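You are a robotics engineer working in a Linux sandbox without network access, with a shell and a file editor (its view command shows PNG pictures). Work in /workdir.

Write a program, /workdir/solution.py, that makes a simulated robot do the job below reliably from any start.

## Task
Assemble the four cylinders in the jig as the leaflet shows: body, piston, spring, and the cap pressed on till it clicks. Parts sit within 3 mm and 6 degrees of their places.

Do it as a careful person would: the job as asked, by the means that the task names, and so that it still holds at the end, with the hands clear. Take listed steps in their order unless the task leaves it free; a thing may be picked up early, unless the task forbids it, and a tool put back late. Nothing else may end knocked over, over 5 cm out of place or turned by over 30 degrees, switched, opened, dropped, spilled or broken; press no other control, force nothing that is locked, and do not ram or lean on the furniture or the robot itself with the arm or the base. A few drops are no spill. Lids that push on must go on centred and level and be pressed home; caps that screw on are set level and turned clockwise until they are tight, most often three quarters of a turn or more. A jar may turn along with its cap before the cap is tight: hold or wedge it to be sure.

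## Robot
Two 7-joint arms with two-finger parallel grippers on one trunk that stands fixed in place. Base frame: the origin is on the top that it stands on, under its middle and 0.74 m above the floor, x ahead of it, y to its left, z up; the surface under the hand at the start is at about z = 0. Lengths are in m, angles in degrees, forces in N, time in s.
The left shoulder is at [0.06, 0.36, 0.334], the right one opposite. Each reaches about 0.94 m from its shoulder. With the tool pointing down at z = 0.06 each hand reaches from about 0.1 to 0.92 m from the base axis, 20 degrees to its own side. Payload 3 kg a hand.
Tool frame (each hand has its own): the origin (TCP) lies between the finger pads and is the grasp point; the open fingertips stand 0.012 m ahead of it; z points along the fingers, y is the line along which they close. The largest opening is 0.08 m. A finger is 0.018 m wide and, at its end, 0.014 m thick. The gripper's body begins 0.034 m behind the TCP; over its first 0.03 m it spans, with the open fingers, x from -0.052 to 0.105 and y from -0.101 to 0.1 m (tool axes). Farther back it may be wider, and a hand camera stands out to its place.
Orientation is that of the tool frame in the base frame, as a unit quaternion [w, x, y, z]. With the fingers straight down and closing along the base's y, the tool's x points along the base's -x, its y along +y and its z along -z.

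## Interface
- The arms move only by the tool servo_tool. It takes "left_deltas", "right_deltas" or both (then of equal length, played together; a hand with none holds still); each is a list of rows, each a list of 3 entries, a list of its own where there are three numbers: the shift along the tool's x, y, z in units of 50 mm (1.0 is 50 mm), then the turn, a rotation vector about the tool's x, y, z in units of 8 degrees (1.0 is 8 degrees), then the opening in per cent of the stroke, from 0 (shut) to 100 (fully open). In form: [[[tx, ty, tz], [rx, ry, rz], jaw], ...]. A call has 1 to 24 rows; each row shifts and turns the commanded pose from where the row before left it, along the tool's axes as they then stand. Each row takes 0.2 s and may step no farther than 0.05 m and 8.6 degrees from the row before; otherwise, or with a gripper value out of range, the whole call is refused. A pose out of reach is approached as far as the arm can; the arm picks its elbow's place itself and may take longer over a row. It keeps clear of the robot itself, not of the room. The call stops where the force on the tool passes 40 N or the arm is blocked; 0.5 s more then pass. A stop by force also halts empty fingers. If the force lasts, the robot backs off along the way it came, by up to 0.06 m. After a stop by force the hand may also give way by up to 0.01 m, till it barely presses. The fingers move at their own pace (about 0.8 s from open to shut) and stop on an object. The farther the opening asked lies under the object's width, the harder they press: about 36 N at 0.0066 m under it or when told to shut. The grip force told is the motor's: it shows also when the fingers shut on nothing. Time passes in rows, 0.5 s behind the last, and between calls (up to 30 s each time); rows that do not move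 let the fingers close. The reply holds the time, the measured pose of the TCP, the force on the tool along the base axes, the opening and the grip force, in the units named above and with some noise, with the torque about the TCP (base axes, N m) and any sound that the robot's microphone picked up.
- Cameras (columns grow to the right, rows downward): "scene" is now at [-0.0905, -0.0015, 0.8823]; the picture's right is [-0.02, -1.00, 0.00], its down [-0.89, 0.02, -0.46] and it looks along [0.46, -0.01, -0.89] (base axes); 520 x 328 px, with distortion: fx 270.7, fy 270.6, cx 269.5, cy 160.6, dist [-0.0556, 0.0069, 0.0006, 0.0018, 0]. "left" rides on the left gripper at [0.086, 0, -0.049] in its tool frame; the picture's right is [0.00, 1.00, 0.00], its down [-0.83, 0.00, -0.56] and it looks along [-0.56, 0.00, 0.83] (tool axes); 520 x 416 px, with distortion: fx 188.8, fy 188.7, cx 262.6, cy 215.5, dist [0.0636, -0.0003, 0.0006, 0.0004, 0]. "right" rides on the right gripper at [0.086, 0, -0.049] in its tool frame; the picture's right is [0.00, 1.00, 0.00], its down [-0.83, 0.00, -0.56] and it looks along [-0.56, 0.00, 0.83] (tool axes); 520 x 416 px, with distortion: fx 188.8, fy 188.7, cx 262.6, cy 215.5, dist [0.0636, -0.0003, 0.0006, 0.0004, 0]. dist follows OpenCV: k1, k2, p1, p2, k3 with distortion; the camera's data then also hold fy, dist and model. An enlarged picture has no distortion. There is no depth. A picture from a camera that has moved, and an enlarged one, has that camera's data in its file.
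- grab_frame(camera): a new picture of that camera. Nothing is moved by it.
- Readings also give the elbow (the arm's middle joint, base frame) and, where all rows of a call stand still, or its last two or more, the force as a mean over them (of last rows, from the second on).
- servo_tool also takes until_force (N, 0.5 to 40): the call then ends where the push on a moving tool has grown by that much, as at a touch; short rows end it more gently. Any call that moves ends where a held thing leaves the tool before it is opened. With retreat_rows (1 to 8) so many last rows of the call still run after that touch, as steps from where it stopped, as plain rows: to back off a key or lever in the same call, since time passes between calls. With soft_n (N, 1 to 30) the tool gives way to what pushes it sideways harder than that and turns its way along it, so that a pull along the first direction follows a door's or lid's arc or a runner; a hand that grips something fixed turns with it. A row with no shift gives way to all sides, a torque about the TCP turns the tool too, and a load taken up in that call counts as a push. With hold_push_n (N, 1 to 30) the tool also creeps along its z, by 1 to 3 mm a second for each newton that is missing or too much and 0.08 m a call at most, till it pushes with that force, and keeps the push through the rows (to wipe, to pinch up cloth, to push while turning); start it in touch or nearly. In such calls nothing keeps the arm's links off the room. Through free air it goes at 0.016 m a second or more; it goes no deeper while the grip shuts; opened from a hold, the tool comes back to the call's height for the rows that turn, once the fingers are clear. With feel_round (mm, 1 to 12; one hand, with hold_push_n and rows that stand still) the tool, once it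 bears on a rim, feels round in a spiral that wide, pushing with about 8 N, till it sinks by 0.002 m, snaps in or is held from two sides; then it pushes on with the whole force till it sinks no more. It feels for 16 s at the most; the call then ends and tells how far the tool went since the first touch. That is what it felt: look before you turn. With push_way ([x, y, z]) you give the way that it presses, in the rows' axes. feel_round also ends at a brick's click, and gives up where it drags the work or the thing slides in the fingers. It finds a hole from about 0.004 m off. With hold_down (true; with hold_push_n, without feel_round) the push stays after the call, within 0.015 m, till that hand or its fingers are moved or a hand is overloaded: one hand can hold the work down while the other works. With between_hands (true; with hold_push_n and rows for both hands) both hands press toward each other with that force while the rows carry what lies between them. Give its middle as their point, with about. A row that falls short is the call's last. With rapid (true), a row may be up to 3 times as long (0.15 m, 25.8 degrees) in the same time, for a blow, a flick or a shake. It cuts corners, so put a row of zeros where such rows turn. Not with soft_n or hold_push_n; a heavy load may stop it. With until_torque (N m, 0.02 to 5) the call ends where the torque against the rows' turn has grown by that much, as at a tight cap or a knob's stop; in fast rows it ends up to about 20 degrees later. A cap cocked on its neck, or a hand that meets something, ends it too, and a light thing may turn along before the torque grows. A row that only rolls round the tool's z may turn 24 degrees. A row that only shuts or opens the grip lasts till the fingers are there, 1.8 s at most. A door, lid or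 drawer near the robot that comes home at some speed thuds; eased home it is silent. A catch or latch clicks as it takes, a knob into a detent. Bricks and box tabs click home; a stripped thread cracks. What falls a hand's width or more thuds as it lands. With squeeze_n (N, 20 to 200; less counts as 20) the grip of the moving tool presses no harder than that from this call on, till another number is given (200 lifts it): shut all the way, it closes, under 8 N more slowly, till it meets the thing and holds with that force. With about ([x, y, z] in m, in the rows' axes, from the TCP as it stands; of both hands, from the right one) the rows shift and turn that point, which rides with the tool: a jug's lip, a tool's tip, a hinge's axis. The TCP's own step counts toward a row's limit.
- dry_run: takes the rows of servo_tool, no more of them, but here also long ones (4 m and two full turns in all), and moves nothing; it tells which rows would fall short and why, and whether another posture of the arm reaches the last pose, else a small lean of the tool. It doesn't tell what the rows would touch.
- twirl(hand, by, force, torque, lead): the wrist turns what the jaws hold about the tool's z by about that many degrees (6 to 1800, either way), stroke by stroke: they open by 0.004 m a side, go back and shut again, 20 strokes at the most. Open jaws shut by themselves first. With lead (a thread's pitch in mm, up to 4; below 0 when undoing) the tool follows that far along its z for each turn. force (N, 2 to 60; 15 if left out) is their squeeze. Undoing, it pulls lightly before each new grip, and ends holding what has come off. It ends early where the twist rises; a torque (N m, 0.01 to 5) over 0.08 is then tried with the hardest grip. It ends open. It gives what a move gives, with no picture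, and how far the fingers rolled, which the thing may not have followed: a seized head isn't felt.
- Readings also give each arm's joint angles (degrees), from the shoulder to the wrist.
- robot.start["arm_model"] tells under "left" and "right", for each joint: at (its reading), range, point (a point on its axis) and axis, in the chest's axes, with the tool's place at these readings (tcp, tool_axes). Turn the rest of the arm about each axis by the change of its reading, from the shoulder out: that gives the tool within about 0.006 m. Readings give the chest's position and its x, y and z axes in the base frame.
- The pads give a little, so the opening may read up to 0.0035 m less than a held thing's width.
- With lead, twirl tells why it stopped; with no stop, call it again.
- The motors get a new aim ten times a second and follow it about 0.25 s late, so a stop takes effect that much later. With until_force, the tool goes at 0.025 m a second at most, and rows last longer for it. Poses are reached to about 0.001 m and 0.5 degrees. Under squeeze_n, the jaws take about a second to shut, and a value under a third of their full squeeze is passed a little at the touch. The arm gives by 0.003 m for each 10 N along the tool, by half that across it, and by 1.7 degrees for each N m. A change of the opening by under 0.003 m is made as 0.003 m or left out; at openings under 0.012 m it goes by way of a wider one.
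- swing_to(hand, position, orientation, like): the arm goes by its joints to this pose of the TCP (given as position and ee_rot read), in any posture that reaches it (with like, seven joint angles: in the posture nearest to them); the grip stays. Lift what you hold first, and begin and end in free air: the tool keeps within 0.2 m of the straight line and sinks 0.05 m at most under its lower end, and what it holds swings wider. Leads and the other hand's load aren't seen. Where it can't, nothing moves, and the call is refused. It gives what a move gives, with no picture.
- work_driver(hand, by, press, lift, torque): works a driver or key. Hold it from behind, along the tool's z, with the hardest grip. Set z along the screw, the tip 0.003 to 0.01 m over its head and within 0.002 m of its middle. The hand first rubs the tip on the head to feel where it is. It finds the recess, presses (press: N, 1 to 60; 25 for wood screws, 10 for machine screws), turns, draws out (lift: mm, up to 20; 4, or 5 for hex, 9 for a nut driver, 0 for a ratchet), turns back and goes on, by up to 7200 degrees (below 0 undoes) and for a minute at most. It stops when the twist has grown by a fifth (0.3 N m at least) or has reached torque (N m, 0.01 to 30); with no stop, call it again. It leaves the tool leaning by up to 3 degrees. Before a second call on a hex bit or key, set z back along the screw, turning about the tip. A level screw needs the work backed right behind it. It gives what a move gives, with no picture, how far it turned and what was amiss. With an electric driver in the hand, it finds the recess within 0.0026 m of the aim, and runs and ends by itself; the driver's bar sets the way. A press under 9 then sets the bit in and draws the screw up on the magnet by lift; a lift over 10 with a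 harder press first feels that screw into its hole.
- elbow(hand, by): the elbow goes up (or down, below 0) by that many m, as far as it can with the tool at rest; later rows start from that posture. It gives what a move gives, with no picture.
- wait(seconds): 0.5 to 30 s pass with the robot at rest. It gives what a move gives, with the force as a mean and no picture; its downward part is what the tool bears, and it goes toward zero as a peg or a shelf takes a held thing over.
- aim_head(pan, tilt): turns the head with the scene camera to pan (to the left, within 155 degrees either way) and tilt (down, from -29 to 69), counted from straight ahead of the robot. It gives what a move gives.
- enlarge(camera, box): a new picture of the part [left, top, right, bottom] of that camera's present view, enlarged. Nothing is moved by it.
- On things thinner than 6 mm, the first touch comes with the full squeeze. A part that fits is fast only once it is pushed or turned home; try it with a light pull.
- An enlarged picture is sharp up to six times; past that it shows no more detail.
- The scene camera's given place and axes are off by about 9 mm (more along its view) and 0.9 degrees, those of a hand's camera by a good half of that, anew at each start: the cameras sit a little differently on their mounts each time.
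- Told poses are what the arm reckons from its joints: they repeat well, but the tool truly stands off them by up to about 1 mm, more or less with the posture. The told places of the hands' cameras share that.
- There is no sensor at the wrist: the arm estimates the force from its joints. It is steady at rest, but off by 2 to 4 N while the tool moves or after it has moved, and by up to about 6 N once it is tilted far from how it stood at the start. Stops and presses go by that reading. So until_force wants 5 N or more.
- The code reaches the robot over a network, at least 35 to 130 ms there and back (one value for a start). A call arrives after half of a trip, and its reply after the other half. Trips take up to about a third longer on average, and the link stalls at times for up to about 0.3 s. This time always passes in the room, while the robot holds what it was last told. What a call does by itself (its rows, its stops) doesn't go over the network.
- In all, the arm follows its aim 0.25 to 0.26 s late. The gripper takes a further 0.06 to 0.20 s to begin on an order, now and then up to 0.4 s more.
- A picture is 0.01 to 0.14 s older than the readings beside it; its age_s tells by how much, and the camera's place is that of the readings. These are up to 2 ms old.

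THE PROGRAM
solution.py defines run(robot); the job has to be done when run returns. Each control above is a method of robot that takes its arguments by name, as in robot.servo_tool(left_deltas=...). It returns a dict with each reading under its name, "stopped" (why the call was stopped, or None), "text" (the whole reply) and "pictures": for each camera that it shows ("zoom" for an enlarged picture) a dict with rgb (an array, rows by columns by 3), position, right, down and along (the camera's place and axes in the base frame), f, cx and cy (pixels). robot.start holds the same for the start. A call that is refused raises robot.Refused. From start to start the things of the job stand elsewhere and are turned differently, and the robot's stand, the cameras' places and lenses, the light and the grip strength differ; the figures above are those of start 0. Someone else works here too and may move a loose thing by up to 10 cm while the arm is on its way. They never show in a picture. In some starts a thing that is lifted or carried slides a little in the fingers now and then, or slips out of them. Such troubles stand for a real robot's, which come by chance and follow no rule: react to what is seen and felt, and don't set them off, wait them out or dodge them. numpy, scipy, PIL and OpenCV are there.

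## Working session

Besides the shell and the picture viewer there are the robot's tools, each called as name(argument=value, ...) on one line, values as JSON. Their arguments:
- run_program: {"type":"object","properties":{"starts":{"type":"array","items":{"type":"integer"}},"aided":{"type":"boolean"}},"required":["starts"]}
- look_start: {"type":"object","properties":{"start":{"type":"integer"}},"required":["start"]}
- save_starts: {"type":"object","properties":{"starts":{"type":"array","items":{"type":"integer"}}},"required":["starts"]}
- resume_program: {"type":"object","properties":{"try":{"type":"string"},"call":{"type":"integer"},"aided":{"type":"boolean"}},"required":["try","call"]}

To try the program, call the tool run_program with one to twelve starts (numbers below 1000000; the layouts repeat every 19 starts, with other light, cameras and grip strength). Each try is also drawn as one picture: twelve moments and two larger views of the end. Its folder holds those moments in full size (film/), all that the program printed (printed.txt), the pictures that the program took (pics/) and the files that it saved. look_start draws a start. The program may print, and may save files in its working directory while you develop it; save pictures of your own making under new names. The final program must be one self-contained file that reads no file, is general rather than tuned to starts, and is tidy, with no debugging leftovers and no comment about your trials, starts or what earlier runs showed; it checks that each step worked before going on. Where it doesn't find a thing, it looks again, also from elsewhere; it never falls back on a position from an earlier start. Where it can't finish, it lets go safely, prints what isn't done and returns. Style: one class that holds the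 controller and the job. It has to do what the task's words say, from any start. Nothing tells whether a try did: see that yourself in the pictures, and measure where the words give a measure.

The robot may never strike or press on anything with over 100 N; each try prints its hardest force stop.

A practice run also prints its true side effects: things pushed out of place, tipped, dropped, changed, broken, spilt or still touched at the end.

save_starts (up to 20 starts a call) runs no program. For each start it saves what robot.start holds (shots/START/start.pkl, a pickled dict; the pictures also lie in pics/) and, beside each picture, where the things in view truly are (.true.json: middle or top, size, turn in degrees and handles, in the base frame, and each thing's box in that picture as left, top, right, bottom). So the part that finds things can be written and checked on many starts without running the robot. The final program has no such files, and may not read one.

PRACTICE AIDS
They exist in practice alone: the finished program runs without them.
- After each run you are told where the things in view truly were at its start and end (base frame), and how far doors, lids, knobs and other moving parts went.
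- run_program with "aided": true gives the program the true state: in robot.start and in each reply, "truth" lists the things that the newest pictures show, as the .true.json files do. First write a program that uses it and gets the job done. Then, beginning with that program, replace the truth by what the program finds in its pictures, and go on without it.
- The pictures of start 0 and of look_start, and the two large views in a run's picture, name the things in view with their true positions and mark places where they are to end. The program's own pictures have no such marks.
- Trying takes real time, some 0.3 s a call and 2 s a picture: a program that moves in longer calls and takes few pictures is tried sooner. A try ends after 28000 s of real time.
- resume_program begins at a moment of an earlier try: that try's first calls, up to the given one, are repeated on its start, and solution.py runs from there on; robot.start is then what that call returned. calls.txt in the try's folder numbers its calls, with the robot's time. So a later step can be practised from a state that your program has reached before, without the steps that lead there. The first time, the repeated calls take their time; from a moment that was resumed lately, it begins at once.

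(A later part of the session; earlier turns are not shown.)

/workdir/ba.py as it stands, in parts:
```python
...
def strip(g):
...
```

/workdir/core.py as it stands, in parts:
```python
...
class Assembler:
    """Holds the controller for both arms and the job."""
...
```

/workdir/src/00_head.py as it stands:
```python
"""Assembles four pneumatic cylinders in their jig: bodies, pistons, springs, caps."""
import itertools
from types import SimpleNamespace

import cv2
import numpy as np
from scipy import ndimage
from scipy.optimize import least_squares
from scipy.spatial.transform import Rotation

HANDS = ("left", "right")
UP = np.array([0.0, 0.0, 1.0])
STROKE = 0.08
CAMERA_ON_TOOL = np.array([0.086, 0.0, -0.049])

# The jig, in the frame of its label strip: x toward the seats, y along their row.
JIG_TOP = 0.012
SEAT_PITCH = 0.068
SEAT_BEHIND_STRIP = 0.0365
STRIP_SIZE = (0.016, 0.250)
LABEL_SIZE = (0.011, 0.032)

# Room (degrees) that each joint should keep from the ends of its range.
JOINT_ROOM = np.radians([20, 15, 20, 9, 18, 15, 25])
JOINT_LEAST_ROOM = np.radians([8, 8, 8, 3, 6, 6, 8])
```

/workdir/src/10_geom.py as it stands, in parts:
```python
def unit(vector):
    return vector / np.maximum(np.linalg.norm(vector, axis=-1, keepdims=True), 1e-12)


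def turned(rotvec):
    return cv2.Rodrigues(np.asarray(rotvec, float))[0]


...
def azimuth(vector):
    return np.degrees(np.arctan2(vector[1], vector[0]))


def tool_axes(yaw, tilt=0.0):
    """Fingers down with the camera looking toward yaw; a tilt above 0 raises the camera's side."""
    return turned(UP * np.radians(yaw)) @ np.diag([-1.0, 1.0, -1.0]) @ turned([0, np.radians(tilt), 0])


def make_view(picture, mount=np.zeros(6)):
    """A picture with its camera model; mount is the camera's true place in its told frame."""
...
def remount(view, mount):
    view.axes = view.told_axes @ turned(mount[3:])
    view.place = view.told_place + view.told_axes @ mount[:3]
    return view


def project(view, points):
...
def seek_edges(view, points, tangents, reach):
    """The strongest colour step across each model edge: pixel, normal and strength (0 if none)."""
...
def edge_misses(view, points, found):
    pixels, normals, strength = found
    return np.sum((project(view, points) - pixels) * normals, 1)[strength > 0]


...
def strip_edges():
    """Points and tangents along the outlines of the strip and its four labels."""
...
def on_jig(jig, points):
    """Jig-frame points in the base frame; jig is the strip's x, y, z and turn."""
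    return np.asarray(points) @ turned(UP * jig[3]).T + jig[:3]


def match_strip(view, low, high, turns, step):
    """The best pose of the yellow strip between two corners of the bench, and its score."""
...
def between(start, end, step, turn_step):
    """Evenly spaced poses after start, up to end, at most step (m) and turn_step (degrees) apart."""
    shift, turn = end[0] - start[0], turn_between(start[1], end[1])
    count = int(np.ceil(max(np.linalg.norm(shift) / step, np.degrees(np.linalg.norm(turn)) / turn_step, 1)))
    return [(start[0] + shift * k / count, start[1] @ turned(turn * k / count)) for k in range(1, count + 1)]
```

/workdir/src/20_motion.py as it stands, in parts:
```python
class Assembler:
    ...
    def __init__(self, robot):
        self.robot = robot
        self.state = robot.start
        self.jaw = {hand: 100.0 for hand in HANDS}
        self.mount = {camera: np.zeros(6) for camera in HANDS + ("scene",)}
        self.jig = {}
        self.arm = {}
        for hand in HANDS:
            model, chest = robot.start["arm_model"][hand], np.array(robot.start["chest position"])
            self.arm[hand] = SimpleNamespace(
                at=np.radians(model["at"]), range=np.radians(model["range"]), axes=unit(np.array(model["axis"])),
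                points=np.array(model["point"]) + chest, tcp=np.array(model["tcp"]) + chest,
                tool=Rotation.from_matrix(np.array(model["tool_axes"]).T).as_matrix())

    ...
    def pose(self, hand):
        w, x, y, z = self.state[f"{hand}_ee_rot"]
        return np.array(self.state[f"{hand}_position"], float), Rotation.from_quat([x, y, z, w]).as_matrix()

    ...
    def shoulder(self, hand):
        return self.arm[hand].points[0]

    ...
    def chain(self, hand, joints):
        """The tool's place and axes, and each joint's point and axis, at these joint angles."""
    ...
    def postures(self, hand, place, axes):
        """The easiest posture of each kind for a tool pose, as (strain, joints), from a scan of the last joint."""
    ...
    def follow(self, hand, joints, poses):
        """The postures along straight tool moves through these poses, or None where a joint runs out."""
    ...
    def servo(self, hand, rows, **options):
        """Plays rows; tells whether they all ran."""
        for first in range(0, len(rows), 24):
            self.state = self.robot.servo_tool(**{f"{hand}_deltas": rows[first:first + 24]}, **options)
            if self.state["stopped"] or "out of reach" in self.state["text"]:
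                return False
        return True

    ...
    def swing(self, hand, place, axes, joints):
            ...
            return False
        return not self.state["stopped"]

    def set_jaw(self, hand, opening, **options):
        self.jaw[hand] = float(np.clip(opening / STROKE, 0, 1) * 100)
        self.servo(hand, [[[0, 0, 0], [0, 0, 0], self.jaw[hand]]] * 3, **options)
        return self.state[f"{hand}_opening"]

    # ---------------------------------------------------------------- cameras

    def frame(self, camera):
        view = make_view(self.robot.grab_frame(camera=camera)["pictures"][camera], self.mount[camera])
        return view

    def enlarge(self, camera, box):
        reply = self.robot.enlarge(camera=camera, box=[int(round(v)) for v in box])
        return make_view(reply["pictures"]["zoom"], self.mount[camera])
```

View /workdir/v/a.png

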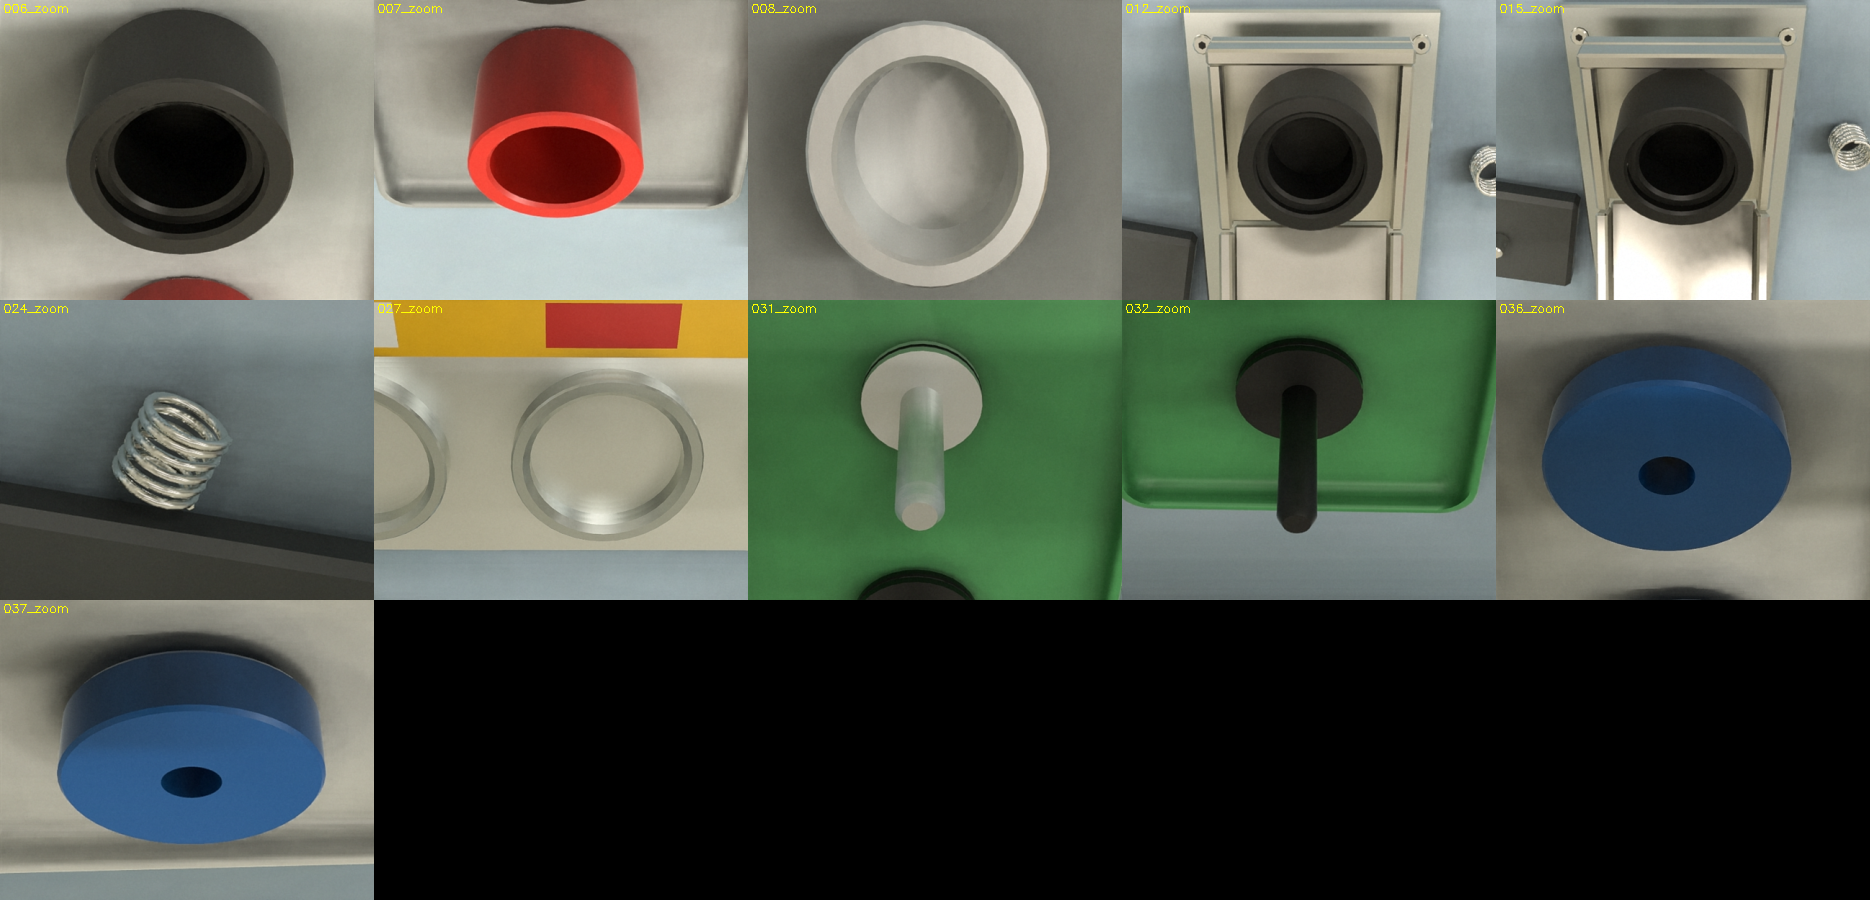

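```bash
cd /workdir; python3 - <<'EOF'
import re
h=open('src/00_head.py').read()
h+='''
# The map of heights: its corner, its cells' size and number.
MAP_CORNER, MAP_CELL, MAP_SHAPE = np.array([-0.4, -1.1]), 0.0025, (600, 880)
FOOT_RADIUS = 0.113

# The hand as boxes (low and high corner) in the tool frame: body, side block, camera, wrist.
HAND_BOXES = [((-0.022, -0.102, -0.12), (0.022, 0.102, -0.034)), ((-0.053, -0.016, -0.085), (-0.02, 0.016, -0.043)),
              ((0.07, -0.013, -0.082), (0.106, 0.013, -0.047)), ((-0.045, -0.045, -0.22), (0.045, 0.045, -0.105))]
'''
open('src/00_head.py','w').write(h)
g=open('src/10_geom.py').read()
g+='''

def box_skin(low, high, step):
    """Points on the faces of a box."""
    counts = np.ceil((np.array(high) - low) / step).astype(int) + 1
    cells = np.indices(counts).reshape(3, -1).T
    cells = cells[((cells == 0) | (cells == counts - 1)).any(1)]
    return low + cells / (counts - 1) * (np.array(high) - low)


def finger_skin(opening):
    """Points on both fingers in the tool frame."""
    half = opening / 2
    finger = np.vstack([box_skin((-0.009, half, -0.008), (0.009, half + 0.014, 0.012), 0.004),
                        box_skin((-0.011, half + 0.006, -0.034), (0.011, half + 0.024, -0.016), 0.006)])
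    return np.vstack([finger, finger * [1, -1, 1]])


def map_cells(points):
    cells = np.clip(np.rint((points[..., :2] - MAP_CORNER) / MAP_CELL).astype(int), 0, np.array(MAP_SHAPE) - 1)
    return cells[..., 0], cells[..., 1]


def map_places():
    return MAP_CORNER + np.moveaxis(np.indices(MAP_SHAPE), 0, -1) * MAP_CELL


def with_slopes(heights):
    """Heights with a steep skirt around them, so that room beside a thing counts as room above it."""
    rings = heights.astype(np.float32)
    sloped = rings.copy()
    for k in range(1, 7):
        shape = cv2.MORPH_CROSS if k % 2 else cv2.MORPH_RECT
        rings = cv2.dilate(rings, cv2.getStructuringElement(shape, (3, 3)))
        sloped = np.maximum(sloped, np.minimum(rings - 2 * k * MAP_CELL, rings * (1 - (k / 7) ** 2)))
    return sloped


def box_around(view, points):
    """The part of a picture that shows these points, no smaller than is sharp when enlarged."""
    size = np.array(view.rgb.shape[1::-1])
    pixels = project(view, points).reshape(-1, 2)
    low, high = np.clip(pixels.min(0), 0, size), np.clip(pixels.max(0), 0, size)
    span = np.maximum(high - low, 0.6 * (high - low).max())
    span = np.minimum(np.maximum(span, size / 6), size)
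    low = np.clip((low + high - span) / 2, 0, size - span)
    return np.r_[low, low + span]
'''
open('src/10_geom.py','w').write(g)
m=open('src/20_motion.py').read()
m=m.replace("        self.jig = {}\n","""        self.jig = {}
        self.load = {hand: np.zeros((0, 3)) for hand in HANDS}
        self.hand_skin = np.vstack([box_skin(low, high, 0.008) for low, high in HAND_BOXES])
        self.heights = np.zeros(MAP_SHAPE, np.float32)
        self.lens = {camera: make_view(robot.start["pictures"][camera]) for camera in self.mount}
""")
i=m.index("    # ---------------------------------------------------------------- cameras")
open('src/20_motion.py','w').write(m[:i].rstrip()+"\n")
EOF
cat > src/30_travel.py <<'EOF'

    # ---------------------------------------------------------------- travel

    def tool_room(self, place, axes, skin):
        """How far points of the tool stay over the things on the bench and off the arms' feet."""
        points = place + skin @ axes.T
        room = np.min(points[:, 2] - self.heights[map_cells(points)])
        low = points[points[:, 2] < 0.45, :2]
        for hand in HANDS:
            room = min(room, 2 * (np.linalg.norm(low - self.shoulder(hand)[:2], axis=1).min(initial=1) - FOOT_RADIUS))
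        return room

    def arm_room(self, hand, joints):
        """How far the elbow, forearm and wrist stay off the bench, the walls and the other arm's foot."""
        points = self.chain(hand, joints)[2]
        middles = np.array([points[3], (points[3] + points[4]) / 2, points[4], points[6]])
        balls = unit(box_skin(-np.ones(3), np.ones(3), 1.0))
        skin = (middles[:, None] + balls * np.array([0.1, 0.08, 0.085, 0.06])[:, None, None]).reshape(-1, 3)
        foot = self.shoulder(HANDS[1 - HANDS.index(hand)])[:2]
        return min(np.min(skin[:, 2] - self.heights[map_cells(skin)]),
                   np.linalg.norm(skin[:, :2] - foot, axis=1).min() - FOOT_RADIUS)

    def is_clear(self, hand, path, margin):
        skin = np.vstack([self.hand_skin, finger_skin(self.state[f"{hand}_opening"]), self.load[hand]])
        return all(self.tool_room(*self.chain(hand, joints)[:2], skin) > margin and self.arm_room(hand, joints) > 0
                   for joints in path)

    def lane(self, hand, joints, height):
        """Poses from a posture up to a height, outward too near the arm's foot, and the posture at their end."""
        place, axes = self.chain(hand, joints)[:2]
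        outward = self.outward(hand, place)
        rise = max(height - place[2], 0)
        for radius, knee in itertools.product((0, 0.28, 0.32, 0.37, 0.42), (0.045, 0.02, 0.0)):
            gate = place + UP * rise + unit(outward) * max(0, radius - np.linalg.norm(outward))
            poses = [(place + UP * min(knee, rise), axes), (gate, axes)]
            path = self.follow(hand, joints, poses)
            if path and self.is_clear(hand, path[1:], 0.0) and self.strain(hand, path[-1]) < 4:
                return poses, path[-1]
        return None

    def route(self, hand, place, axes, joints):
        """A clear way to a pose and posture: poses to leave by, the posture to swing to (or None), poses to end by."""
        now, goal = self.joints(hand), (place, axes)

        def suits(poses):
            path = self.follow(hand, now, poses)
            fits = path and self.strain(hand, path[-1]) < self.strain(hand, joints) + 0.5
            return path if fits and abs(path[-1] - joints).max() < 0.8 else None

        path = suits([goal])
        if path and abs(now - joints).max() < 1.0 and self.is_clear(hand, path[1:], 0.008):
            return [goal], None, []
        for height in (0.11, 0.15, 0.22, 0.3):
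            out, back = self.lane(hand, now, height), self.lane(hand, joints, height)
            if out is None or back is None:
                continue
            sweep = np.linspace(out[1], back[1], 2 + int(abs(back[1] - out[1]).max() / 0.12))
            if not self.is_clear(hand, sweep[1:-1], 0.015):
                continue
            across, ending = [self.chain(hand, step)[:2] for step in sweep[1:-1]], back[0][::-1] + [goal]
            path = suits(out[0] + across + ending)
            if path and self.is_clear(hand, path[1:-1], 0.0):
                return out[0] + across + ending, None, []
            if height > 0.12:
                return out[0], back[1], ending
        return None

    def travel(self, hand, place, axes, joints):
        """Takes the tool to a pose in that posture, over whatever stands between."""
        route = self.route(hand, place, axes, joints)
        if route is None:
            return False
        leaving, posture, ending = route
        if not self.run_through(hand, leaving):
            return False
        if posture is not None and not (self.swing(hand, *ending[0], posture) and self.run_through(hand, ending)):
            return False
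        return np.linalg.norm(self.pose(hand)[0] - place) < 0.004

    def run_through(self, hand, poses):
        rows = self.rows(hand, poses, 0.04)
        return not rows or self.servo(hand, rows)

    def go_to_best(self, hand, options, margin=0.01):
        """Goes to the easiest of some poses, given as (cost, place, axes)."""
        choices = []
        for cost, place, axes in options:
            for strain, joints in self.postures(hand, place, axes):
                change = abs(joints - self.joints(hand))
                choices.append((cost + strain + 0.1 * change.max() + 0.3 * change[4], place, axes, joints))
        choices.sort(key=lambda choice: choice[0])
        clear = (choice for choice in choices if self.is_clear(hand, [choice[3]], margin))
        return any(self.travel(hand, *choice[1:]) for choice in itertools.islice(clear, 4))

    def park(self, hand):
        """Raises an arm over its own foot, out of the other's way and the head camera's."""
        joints = np.radians([0, -30, 0, 110, 0, 70, 0])
        if abs(self.joints(hand) - joints).max() > 0.3:
            self.travel(hand, *self.chain(hand, joints)[:2], joints)

    def take_turn(self, hand):
        self.park(HANDS[1 - HANDS.index(hand)])
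EOF
cat > src/40_calib.py <<'EOF'

    # ---------------------------------------------------------------- cameras

    def frame(self, camera):
        self.lens[camera] = make_view(self.robot.grab_frame(camera=camera)["pictures"][camera], self.mount[camera])
        return self.lens[camera]

    def lens_at(self, hand, place, axes):
        """The model of a hand's camera with the tool at this pose."""
        lens = SimpleNamespace(**vars(self.lens[hand]))
        lens.told_place, lens.told_axes = place + axes @ CAMERA_ON_TOOL, axes @ CAMERA_AXES
        return remount(lens, self.mount[hand])

    def enlarge(self, hand, points):
        """An enlarged picture of these points from where the hand is."""
        box = box_around(self.lens_at(hand, *self.pose(hand)), points)
        reply = self.robot.enlarge(camera=hand, box=[int(round(v)) for v in box])
        return make_view(reply["pictures"]["zoom"], self.mount[hand])

    def look_down(self, hand, point, height, yaws=None):
        """Brings a hand's camera over a point, or as nearly so as the arm allows."""
        outward = self.outward(hand, point)
        yaws = azimuth(outward) + np.array([0, -45, 45]) if yaws is None else yaws
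        options = []
        for yaw, tilt, slant in itertools.product(yaws, (15, 34), (0, -0.25, 0.25, 0.5, 0.8)):
            axes = tool_axes(yaw, tilt)
            place = point + (UP + slant * unit(outward)) * height - axes @ CAMERA_ON_TOOL
            column, row = project(self.lens_at(hand, place, axes), point) / self.lens[hand].rgb.shape[1::-1]
            if 0.15 < row < 0.75:
                options.append((3 * abs(slant) + abs(row - 0.5) + abs(column - 0.5), place, axes))
        return self.go_to_best(hand, options, 0.02)

    def find_jig(self):
        """The jig's rough pose by the head camera; the head turns if the jig isn't in view."""
        for pan in (None, 0, -25, 25):
            if pan is not None:
                self.state = self.robot.aim_head(pan=pan, tilt=60)
            score, jig = match_strip(self.frame("scene"), (0.1, -0.5), (0.6, 0.5), np.radians(np.arange(-30, 31, 3)), 0.003)
            if score > 0.12:
                return jig
        raise Trouble("the jig was not found")

    def calibrate(self, hand, rough):
        """Finds a hand camera's true mount, and the jig as that arm reckons, from views of the label strip."""
        outward = self.outward(hand, rough[:3])
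        away = unit(outward)
        lean = turned(np.cross(UP, away) * np.clip((0.36 - np.linalg.norm(outward)) * 4, 0, 0.6))
        side = 1 if hand == "right" else -1
        stands = [(roll, 0, 0.16) for roll in (-60, 0, 60, 120)] + [(0, 30, 0.2), (0, -10, 0.1)]
        views = []
        for roll, tilt, distance in stands:
            axes = lean @ tool_axes(azimuth(away) + side * roll, tilt)
            if self.go_to_best(hand, [(0, rough[:3] - (distance + more) * axes[:, 2], axes) for more in (0, 0.03)]):
                views.append(self.frame(hand))
        self.mount[hand], self.jig[hand] = fit_mount(views, rough)
        return views
EOF
cat > src/15_fit.py <<'EOF'


def fit_mount(views, rough):
    """A camera's true mount and the jig's pose that explain the strip's edges in all views."""
    points, tangents = strip_edges()
    seen = []
    for view in views:
        remount(view, np.zeros(6))
        score, jig = match_strip(view, rough[:2] - 0.05, rough[:2] + 0.05, rough[3] + np.radians(np.arange(-6, 7, 2)), 0.0015)
        if score < 0.1:
            continue
        for reach in (3, 2):
            found = seek_edges(view, on_jig(jig, points), tangents @ turned(UP * jig[3]).T, reach)
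            jig = least_squares(lambda pose: edge_misses(view, on_jig(pose, points), found), jig,
                                loss="cauchy", f_scale=0.5, x_scale=0.001).x
        seen.append([view, found, jig])
    if len(seen) < 4:
        raise Trouble("the jig's label strip was not seen often enough")

    def misses(values):
        edges = on_jig(values[6:], points)
        each = [edge_misses(remount(view, values[:6]), edges, found) for view, found, _ in seen]
        return np.concatenate(each + [[(values[8] - JIG_TOP) * 300]])

    values = np.r_[np.zeros(6), np.median([jig for _, _, jig in seen], 0)]
    for loss in ("soft_l1", "cauchy", "cauchy"):
        values = least_squares(misses, values, loss=loss, f_scale=0.3, x_scale=0.001).x
        for entry in seen:
            entry[1] = seek_edges(remount(entry[0], values[:6]), on_jig(values[6:], points),
                                  tangents @ turned(UP * values[9]).T, 1.5)
    if np.median(abs(misses(values))) > 0.4:
        raise Trouble("the views of the label strip do not agree")
    return values[:6], values[6:]
EOF
python3 - <<'EOF'
import pickle,numpy as np
np.set_printoptions(precision=5,suppress=True)
for i in (0,1,2):
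    s=pickle.load(open(f'/workdir/shots/{i}/start.pkl','rb'))
    for h in('left','right'):
        p=s['pictures'][h]; R=np.diag([-1,1,-1.])
        print(s[h+'_ee_rot'],R.T@(np.array(p['position'])-s[h+'_position']),(R.T@np.array([p['right'],p['down'],p['along']]).T).ravel(),p['f'],p['cx'],p['cy'],p['dist'])
EOF
```

```text
[0.0, 0.0, 1.0, 0.0] [ 0.0866  0.     -0.0485] [ 0.0018 -0.827  -0.5621  1.      0.0027 -0.0005  0.002  -0.5621  0.827 ] 188.8 262.6 215.5 [ 0.0636 -0.0003  0.0006  0.0004  0.    ]
[0.0, 0.0, 1.0, 0.0] [ 0.0859  0.001  -0.0482] [ 0.0023 -0.8274 -0.5615  1.      0.0026  0.0002  0.0013 -0.5615  0.8274] 188.8 262.6 215.5 [ 0.0636 -0.0003  0.0006  0.0004  0.    ]
[0.0, 0.0, 1.0, 0.0] [ 0.0858 -0.0001 -0.049 ] [ 0.0016 -0.8268 -0.5624  1.      0.0021 -0.0001  0.0013 -0.5624  0.8268] 188.8 262.6 215.5 [ 0.0636 -0.0003  0.0006  0.0004  0.    ]
[0.0, -0.001, 1.0, 0.0] [ 0.0859 -0.0008 -0.0484] [ 0.0021 -0.8269 -0.5624  1.      0.0025  0.0003  0.0011 -0.5624  0.8269] 188.8 262.6 215.5 [ 0.0636 -0.0003  0.0006  0.0004  0.    ]
[0.0, 0.0, 1.0, 0.0] [ 0.0867  0.     -0.049 ] [ 0.0015 -0.8283 -0.5603  1.      0.0016  0.0002  0.0007 -0.5603  0.8283] 188.8 262.6 215.5 [ 0.0636 -0.0003  0.0006  0.0004  0.    ]
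[0.001, -0.001, 1.0, -0.001] [ 0.0861  0.0008 -0.0485] [ 0.0025 -0.827  -0.5623  1.      0.0031 -0.0001  0.0018 -0.5623  0.827 ] 188.8 262.6 215.5 [ 0.0636 -0.0003  0.0006  0.0004  0.    ]
```

```bash
cd /workdir; python3 - <<'EOF'
import pickle,numpy as np
from scipy.spatial.transform import Rotation
np.set_printoptions(precision=2,suppress=True,linewidth=200)
A=np.array([[0,-0.827,-0.5622],[1,0,0],[0,-0.5622,0.827]])
for f in ('runs/005_start0/log.pkl','runs/004_start0/log.pkl'):
  L=pickle.load(open(f,'rb'))
  for l in L:
    h=l['cam']
    if h=='scene': continue
    p=l['pic'];s=l['state'];q=s[h+'_ee_rot'];R=Rotation.from_quat([q[1],q[2],q[3],q[0]]).as_matrix()
    C=R.T@np.array([p['right'],p['down'],p['along']]).T
    print(h,l['tag'],l['box'] is not None,1e3*np.array(s[h+'_position']),1e3*R.T@(np.array(p['position'])-s[h+'_position']),np.degrees(Rotation.from_matrix(C@A.T).as_rotvec()),p.get('age_s'))
EOF
```

```text
right cal False [309.5 -20.  100.6] [ 85.8   1.  -48.1] [ 0.09  0.04 -0.11] 0.04
right cal False [360.4 -19.7  99.7] [ 85.8   0.9 -48.1] [ 0.09  0.03 -0.14] 0.045
right cal False [311.5   1.5 109.6] [ 85.62   0.77 -48.12] [ 0.03  0.06 -0.05] 0.023
right cal False [289.3  30.  131.1] [ 85.03  -0.64 -47.92] [-0.13  0.07 -0.21] 0.048
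right cal False [370.8 -19.9 119.3] [ 86.34   1.13 -48.09] [ 0.13  0.13 -0.06] 0.045
right cal False [310.4 -40.9 110. ] [ 86.67   0.87 -48.36] [ 0.11 -0.1   0.02] 0.036
right cal False [290.3 -69.4 130.6] [ 86.83  -0.05 -48.02] [ 0.   -0.06 -0.13] 0.037
right cal False [332.6 -63.  119.7] [ 86.69   0.68 -48.48] [ 0.04  0.02 -0.12] 0.048
right cal False [289.7 -19.7 120. ] [ 85.58   0.81 -48.64] [ 0.05  0.1  -0.09] 0.048
right cal False [330.7 -20.1 199.6] [ 85.79   1.05 -48.16] [ 0.11  0.03 -0.06] 0.041
right seat True [329.9 -19.6  80.5] [ 85.9    0.77 -48.27] [ 0.1   0.12 -0.05] 0.055
right seat True [329.9 -19.6  80.5] [ 85.9    0.77 -48.27] [ 0.1   0.12 -0.05] 0.048
right seat True [329.9 -19.6  80.5] [ 85.9    0.77 -48.27] [ 0.1   0.12 -0.05] 0.031
right seat True [329.9 -19.6  80.5] [ 85.9    0.77 -48.17] [ 0.1   0.12 -0.05] 0.024
right fing False [200.5 -21.4  49.7] [ 85.8    1.06 -48.07] [ 0.16  0.07 -0.08] 0.028
right fing True [200.5 -21.4  49.7] [ 85.8    1.06 -48.07] [ 0.16  0.08 -0.08] 0.055
right fing True [200.5 -21.4  49.7] [ 85.8    1.06 -48.07] [ 0.16  0.08 -0.08] 0.048
left cal False [309.7 -20.8 100.1] [ 86.2   0.1 -48.7] [ 0.09  0.03 -0.12] 0.046
left cal False [361.1 -19.5 100. ] [ 86.2   0.  -48.6] [ 0.12  0.03 -0.11] 0.028
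left cal False [311.1   0.9 110.7] [ 86.52   0.34 -48.8 ] [-0.    0.13 -0.14] 0.029
left cal False [290.4  29.6 129.6] [ 86.1    0.42 -48.8 ] [-0.12  0.02 -0.09] 0.028
left cal False [368.6 -19.7 120.1] [ 86.58  -0.02 -48.73] [ 0.1   0.04 -0.19] 0.025
left cal False [363.2 -21.  117.9] [ 86.21  -0.42 -49.16] [ 0.02  0.06 -0.17] 0.05
left cal False [350.8 -25.7 117.7] [ 86.34  -0.22 -48.96] [ 0.02  0.07 -0.08] 0.035
left cal False [332.7 -63.1 120.4] [ 86.17  -0.32 -48.81] [ 0.11  0.01 -0.13] 0.034
left cal False [280.2 -20.5 118.8] [ 86.41  -0.12 -48.83] [ 0.06  0.07 -0.02] 0.044
left cal False [300.9 -14.9 141.4] [ 86.31   0.07 -49.  ] [ 0.11  0.02 -0.14] 0.032
left grip False [350.3   0.3 299.9] [ 85.78  -0.39 -49.25] [ 0.12 -0.02 -0.14] 0.029
left grip False [349.4 -99.8 301. ] [ 86.13  -0.25 -48.52] [ 0.06 -0.14 -0.07] 0.041
left grip False [350.  -99.5 194.2] [ 85.95  -0.28 -48.91] [ 0.05 -0.04  0.01] 0.046
left grip False [350.  -99.5 194.5] [ 86.02  -0.4  -48.85] [ 0.15 -0.05 -0.13] 0.024
left chute False [400.2  30.7 129.2] [ 86.26   0.53 -49.04] [-0.    0.12 -0.05] 0.031
left  False [358.6 342.1  80.6] [ 86.4  -0.1 -48.8] [ 0.09 -0.01 -0.11] 0.037
left  True [358.6 342.1  80.6] [ 86.4  -0.1 -48.8] [ 0.09 -0.01 -0.11] 0.03
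left  True [358.6 342.1  80.6] [ 86.5  -0.1 -48.8] [ 0.09 -0.01 -0.1 ] 0.023
left  True [358.6 342.1  80.6] [ 86.5  -0.1 -48.8] [ 0.09 -0.02 -0.1 ] 0.05
left  False [368.1 179.6 199.8] [ 86.1  -0.  -48.8] [ 0.16  0.03 -0.15] 0.031
left  True [368.1 179.6 199.8] [ 86.1   0.1 -48.8] [ 0.2   0.03 -0.14] 0.038
left  False [368.6 179.8 120.5] [ 86.2  -0.1 -48.8] [ 0.17  0.05 -0.1 ] 0.044
left  True [368.6 179.8 120.5] [ 86.2  -0.  -48.7] [ 0.19  0.03 -0.1 ] 0.037
left  False [367.8 300.1 198.9] [ 86.44   0.22 -49.06] [-0.03 -0.06 -0.17] 0.035
right  False [388.8  50.8  99.4] [ 86.2    0.5  -47.73] [ 0.01 -0.02 -0.17] 0.033
right  True [388.8  50.8  99.4] [ 86.2    0.5  -47.83] [ 0.   -0.03 -0.18] 0.026
right  False [300.4  -0.2  99.3] [ 86.    1.  -48.3] [ 0.08  0.05 -0.14] 0.031
right  True [300.4  -0.2  99.3] [ 86.    1.  -48.3] [ 0.08  0.05 -0.14] 0.024
right  False [ 397.5 -223.1  100.1] [ 85.8    0.89 -48.03] [ 0.22 -0.01 -0.14] 0.027
right  True [ 397.5 -223.1  100.1] [ 85.9    0.99 -48.02] [ 0.26 -0.03 -0.13] 0.053
right  True [ 397.5 -223.1  100.1] [ 85.9    1.19 -48.02] [ 0.29 -0.05 -0.13] 0.046
right  False [ 354.9 -407.7   40.8] [ 86.1   0.7 -48. ] [ 0.02  0.07 -0.14] 0.025
right  True [ 354.9 -407.7   40.8] [ 86.1   0.7 -47.9] [ 0.01  0.05 -0.14] 0.042
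right  True [ 354.9 -407.7   40.8] [ 86.1   0.7 -47.9] [-0.01  0.05 -0.13] 0.035
```

```bash
cd /workdir; cat >> src/00_head.py <<'EOF'


class Trouble(Exception):
    """A step that could not be done."""
EOF
sed -i 's/^CAMERA_ON_TOOL = .*/CAMERA_ON_TOOL = np.array([0.086, 0.0, -0.049])\nCAMERA_AXES = Rotation.from_euler("YZ", [-34.21, 90], degrees=True).as_matrix()/' src/00_head.py
cat src/*.py > core.py; cat > t3.py <<'EOF'
import pickle,numpy as np,time
from core import *
np.set_printoptions(precision=3,suppress=True,linewidth=200)
print(CAMERA_AXES)
L=pickle.load(open('runs/005_start0/log.pkl','rb'))
for h in HANDS:
  for mode in (0,1,2):
    V=[]
    for l in L:
        if l['tag']!='cal' or l['cam']!=h: continue
        v=make_view(l['pic']); s=l['state'];q=s[h+'_ee_rot'];R=Rotation.from_quat([q[1],q[2],q[3],q[0]]).as_matrix()
        if mode==1: v.told_place=np.array(s[h+'_position'])+v.told_axes@CAMERA_AXES.T@CAMERA_ON_TOOL
        if mode==2: v.told_place=np.array(s[h+'_position'])+R@CAMERA_ON_TOOL; v.told_axes=R@CAMERA_AXES
        V.append(v)
    t=time.time()
    m,j=fit_mount(V,np.array([0.27,-0.02,0.012,0]))
    P,T=strip_edges()
    r=[]
    for v in V:
        f=seek_edges(remount(v,m),on_jig(j,P),T,1.5); r.append(np.median(abs(edge_misses(v,on_jig(j,P),f))))
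    print(h,mode,m[:3]*1e3,np.degrees(m[3:]),j[:3]*1e3,np.degrees(j[3]).round(2),np.array(r),np.mean(r).round(3),round(time.time()-t,1))
EOF
python3 t3.py
```

```text
[[ 0.    -0.827 -0.562]
 [ 1.     0.     0.   ]
 [ 0.    -0.562  0.827]]
left 0 [ 2.987  1.037 -6.896] [-0.415 -0.592 -0.281] [260.778 -20.71   13.917] 0.14 [0.228 0.193 0.162 0.261   nan 0.132 0.235 0.211 0.174 0.226] nan 0.6
left 1 [ 3.447  1.745 -7.222] [-0.319 -0.598 -0.336] [261.221 -20.43   14.977] 0.2 [0.258 0.155 0.242 0.288   nan 0.774 0.194 0.209 0.257 0.261] nan 0.6
left 2 [ 3.593  2.17  -7.503] [-0.291 -0.621 -0.448] [261.404 -20.208  15.427] 0.17 [0.287 0.148 0.261 0.285   nan 1.411 0.238 0.205 0.295 0.243] nan 0.4
right 0 [ 1.586 -0.396 -5.196] [-0.222  0.463  0.017] [261.359 -19.237  13.75 ] -0.01 [0.111 0.231 0.297 0.2     nan 0.159 0.217 0.176 0.108 0.157] nan 0.7
right 1 [ 1.801 -0.557 -5.2  ] [-0.275  0.459 -0.034] [261.245 -20.099  14.635] 0.04 [0.129 0.172 0.195 0.291   nan 0.144 0.25  0.212 0.168 0.173] nan 0.5
right 2 [ 1.881 -0.409 -5.214] [-0.234  0.481 -0.201] [261.316 -19.895  14.675] 0.09 [0.136 0.15  0.124 0.265   nan 0.142 0.257 0.137 0.08  0.15 ] nan 0.5
numpy/_core/fromnumeric.py:3860: RuntimeWarning: Mean of empty slice.
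  return _methods._mean(a, axis=axis, dtype=dtype,
numpy/_core/_methods.py:144: RuntimeWarning: invalid value encountered in scalar divide
  ret = ret.dtype.type(ret / rcount)
```

```bash
cd /workdir; df -h . | tail -1; du -sh runs/*; ls runs/009_start0/pics; cat runs/009_start0/pics/*zoom.json | head -30; cat runs/009_start0/calls.txt | head; python3 - <<'EOF'
import pickle
L=pickle.load(open('/workdir/runs/009_start0/log.pkl','rb'))
print({k:v for k,v in L[1]['pic'].items() if k!='rgb'})
EOF
```

```text
/dev/vda        252G  1.5G   80G   2% /
912K	runs/002_start1
6.3M	runs/003_start0
22M	runs/004_start0
34M	runs/005_start0
11M	runs/006_start0
4.5M	runs/007_start0
6.3M	runs/008_start0
12M	runs/009_start0
000_left.json
000_left.png
000_right.json
000_right.png
000_scene.json
000_scene.png
005_left.json
005_left.png
006_zoom.json
006_zoom.png
008_left.json
008_left.png
009_zoom.json
009_zoom.png
012_left.json
012_left.png
013_zoom.json
013_zoom.png
018_left.json
018_left.png
019_zoom.json
019_zoom.png
{"position": [0.3996, 0.3426, 0.2957], "right": [1.0, 0.0052, -0.0049], "down": [0.0055, -0.1018, 0.9948], "along": [0.0047, -0.9948, -0.1018], "f": 584.8, "cx": 261.8, "cy": 50.5, "age_s": 0.044}{"position": [0.3996, 0.3425, 0.2957], "right": [1.0, 0.0052, -0.0049], "down": [0.0055, -0.1019, 0.9948], "along": [0.0047, -0.9948, -0.1019], "f": 584.8, "cx": 261.8, "cy": 50.5, "age_s": 0.035}{"position": [0.3996, 0.3426, 0.2957], "right": [1.0, 0.0053, -0.0049], "down": [0.0054, -0.1019, 0.9948], "along": [0.0047, -0.9948, -0.1019], "f": 584.8, "cx": 261.8, "cy": 50.5, "age_s": 0.027}{"position": [0.3996, 0.3426, 0.2957], "right": [1.0, 0.0052, -0.005], "down": [0.0055, -0.1017, 0.9948], "along": [0.0047, -0.9948, -0.1017], "f": 499.5, "cx": 261.6, "cy": 37.0, "age_s": 0.047}1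 2.1 s swing_to
2 6.8 s swing_to
3 7.6 s servo_tool
4 7.6 s grab_frame
5 7.8 s enlarge
6 10.7 s servo_tool
7 10.8 s grab_frame
8 10.8 s enlarge
9 13.8 s servo_tool
10 13.9 s grab_frame
{'position': array([0.3996, 0.3426, 0.2957]), 'right': array([ 1.    ,  0.0052, -0.0049]), 'down': array([ 0.0055, -0.1018,  0.9948]), 'along': array([ 0.0047, -0.9948, -0.1018]), 'f': 584.8, 'cx': 261.8, 'cy': 50.5, 'age_s': 0.044}
```

```bash
cd /workdir; sed -i 's/\[0, -30, 0, 110, 0, 70, 0\]/[0, -30, 0, 110, 0, 100, 0]/' src/30_travel.py
python3 - <<'EOF'
f=open('/workdir/src/15_fit.py').read()
f=f.replace('''        edges = on_jig(values[6:], points)
        each = [edge_misses(remount(view, values[:6]), edges, found) for view, found, _ in seen]
        return np.concatenate(each + [[(values[8] - JIG_TOP) * 300]])

    values = np.r_[np.zeros(6), np.median([jig for _, _, jig in seen], 0)]
''','''        edges = on_jig(np.insert(values[6:], 2, JIG_TOP), points)
        return np.concatenate([edge_misses(remount(view, values[:6]), edges, found) for view, found, _ in seen])

    values = np.r_[np.zeros(6), np.median([jig for _, _, jig in seen], 0)[[0, 1, 3]]]
''').replace('''        for entry in seen:
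            entry[1] = seek_edges(remount(entry[0], values[:6]), on_jig(values[6:], points),
                                  tangents @ turned(UP * values[9]).T, 1.5)
''','''        mount, jig = values[:6], np.insert(values[6:], 2, JIG_TOP)
        for entry in seen:
            entry[1] = seek_edges(remount(entry[0], mount), on_jig(jig, points), tangents @ turned(UP * jig[3]).T, 1.5)
''').replace("return values[:6], values[6:]","return mount, jig")
open('/workdir/src/15_fit.py','w').write(f)
EOF
mkdir -p dev; cat > dev/log.py <<'EOF'


import pickle, time, traceback
np.set_printoptions(precision=4, suppress=True, linewidth=200)


class Logged:
    def __init__(self, robot):
        self._r = robot; self.start = robot.start; self.Refused = robot.Refused
        self.tag = ''; self.last = robot.start; self.n = 0; self.truth = []; self.out = open('log.pkl', 'wb'); self.verbose = False
        self.t0 = time.time(); self.pics = 0

    def note(self, **kw):
        pickle.dump(dict(note=True, n=self.n, **kw), self.out); self.out.flush()

    def __getattr__(self, name):
        def call(**kw):
            self.n += 1
            try:
                r = getattr(self._r, name)(**kw)
            except self.Refused as e:
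                print(f'  #{self.n} {name} REFUSED {e}'); raise
            if name == 'dry_run':
                return r
            if r.get('truth') is not None and r.get('pictures'):
                self.truth = r['truth']
            if 'left_position' in r:
                self.last = r
                extra = [l for l in r['text'].split('\n') if not l.startswith(('left', 'right', 'chest', 'head', 'time', 'truth'))]
                h = kw.get('hand') or ('left' if 'left_deltas' in kw else 'right')
                if r['stopped'] or extra or self.verbose or name == 'swing_to':
                    print(f'  #{self.n} {name} t={r["time"]} {h} p={r[h+"_position"]} F={r[h+"_ft_force"]} op={r[h+"_opening"]}/{r[h+"_grip_force"]} q={np.round(r[h+"_joint angles"])} stop={r["stopped"]} {extra}')
            for k, p in (r.get('pictures') or {}).items():
                self.pics += 1
                p = dict(p); p['rgb'] = cv2.imencode('.png', np.asarray(p['rgb']))[1]
                pickle.dump(dict(n=self.n, tag=self.tag, cam=kw.get('camera'), box=kw.get('box'), pic=p, truth=r.get('truth'),
                                 state={a: b for a, b in self.last.items() if a not in ('pictures', 'text', 'arm_model', 'truth')}), self.out)
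                self.out.flush()
            return r
        return call
EOF
cat > dl.py <<'EOF'
import pickle,cv2,numpy as np,glob
np.set_printoptions(precision=4,suppress=True,linewidth=200)
def load(run):
    if isinstance(run,int): run=glob.glob(f'/workdir/runs/{run:03d}_*')[0]
    L=[]
    with open(run+'/log.pkl','rb') as f:
        while True:
            try: l=pickle.load(f)
            except Exception: break
            if 'pic' in l: l['pic']['rgb']=cv2.imdecode(l['pic']['rgb'],1)
            L.append(l)
    return L
def bgr(v,s=1):
    a=v.rgb if hasattr(v,'rgb') else v['pic']['rgb']
    im=np.ascontiguousarray(np.clip(a,0,255).astype(np.uint8)[...,::-1])
    return im if s==1 else cv2.resize(im,None,fx=s,fy=s,interpolation=cv2.INTER_CUBIC)
EOF
cat > dev/survey1.py <<'EOF'


def run(robot):
    R = Logged(robot); a = Assembler(R)
    a.heights[:] = 0.18
    for h in HANDS:
        a.park(h)
    R.tag = 'scene'
    rough = a.find_jig(); print('rough', rough)
    xy = map_places() - rough[:2]
    a.heights[:] = np.where(xy[..., 0] > 0.22, 0.25, 0.065)
    a.heights[xy[..., 1] < -0.57] = 2
    a.heights[np.linalg.norm(map_places() - [-0.04, 0], axis=-1) < 0.07] = 2
    R.tag = 'scenezoom'
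    for dx in (-0.05, 0.2):
        for dy in (0.3, 0, -0.3):
            P = rough[:3] + [dx, dy, 0] + box_skin(np.array([-0.14, -0.17, -0.01]), np.array([0.14, 0.17, 0]), 1)
            R.enlarge(camera='scene', box=[int(v) for v in box_around(a.lens['scene'], P)])
    for h, s in (('left', 1), ('right', -1)):
        a.take_turn(h)
        R.tag = 'cal'
        a.calibrate(h, rough)
        print(h, 'mount', a.mount[h][:3] * 1e3, np.degrees(a.mount[h][3:]), 'jig', a.jig[h] * 1e3, R.n, a.state['time'], time.time() - R.t0)
        R.note(hand=h, mount=a.mount[h], jig=a.jig[h])
        springs = {}
        for dx, dy in ((-0.06, 0.12), (-0.06, 0.36), (0.2, 0.36), (0.2, 0.12)):
            P = np.array([rough[0] + dx, rough[1] + s * dy, 0])
            ok = a.look_down(h, P, 0.33, [0])
            print('tile', P, ok, a.pose(h)[0], np.degrees(a.joints(h)).round())
            R.tag = 'survey'; a.frame(h)
            for t in R.truth:
                if 'spring' in t['name'] and s * (t['centre'][1] - rough[1]) > 0: springs[tuple(t['centre'])] = t
            R.tag = 'tile'; a.enlarge(h, P + box_skin(np.array([-0.15, -0.14, 0]), np.array([0.15, 0.14, 0.01]), 1))
        for c, t in springs.items():
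            c = np.array(c)
            ok = a.look_down(h, c, 0.17)
            print('spring', c, t['tilt'], ok, a.pose(h)[0], np.degrees(a.joints(h)).round())
            R.tag = 'springtop'; a.enlarge(h, c + box_skin(-np.ones(3) * 0.04, np.ones(3) * 0.04, 1) * [1, 1, 0.1])
        print(R.n, R.pics, a.state['time'], time.time() - R.t0)
    a.park('right')
EOF
cat > build.sh <<'EOF'
#!/bin/bash
cd /workdir; cat src/*.py > core.py
if [ -n "$1" ]; then cat core.py dev/log.py dev/$1.py > solution.py; else cp core.py solution.py; fi
python3 -m py_compile solution.py
EOF
chmod +x build.sh; ./build.sh survey1
```

```text
(no output)
```

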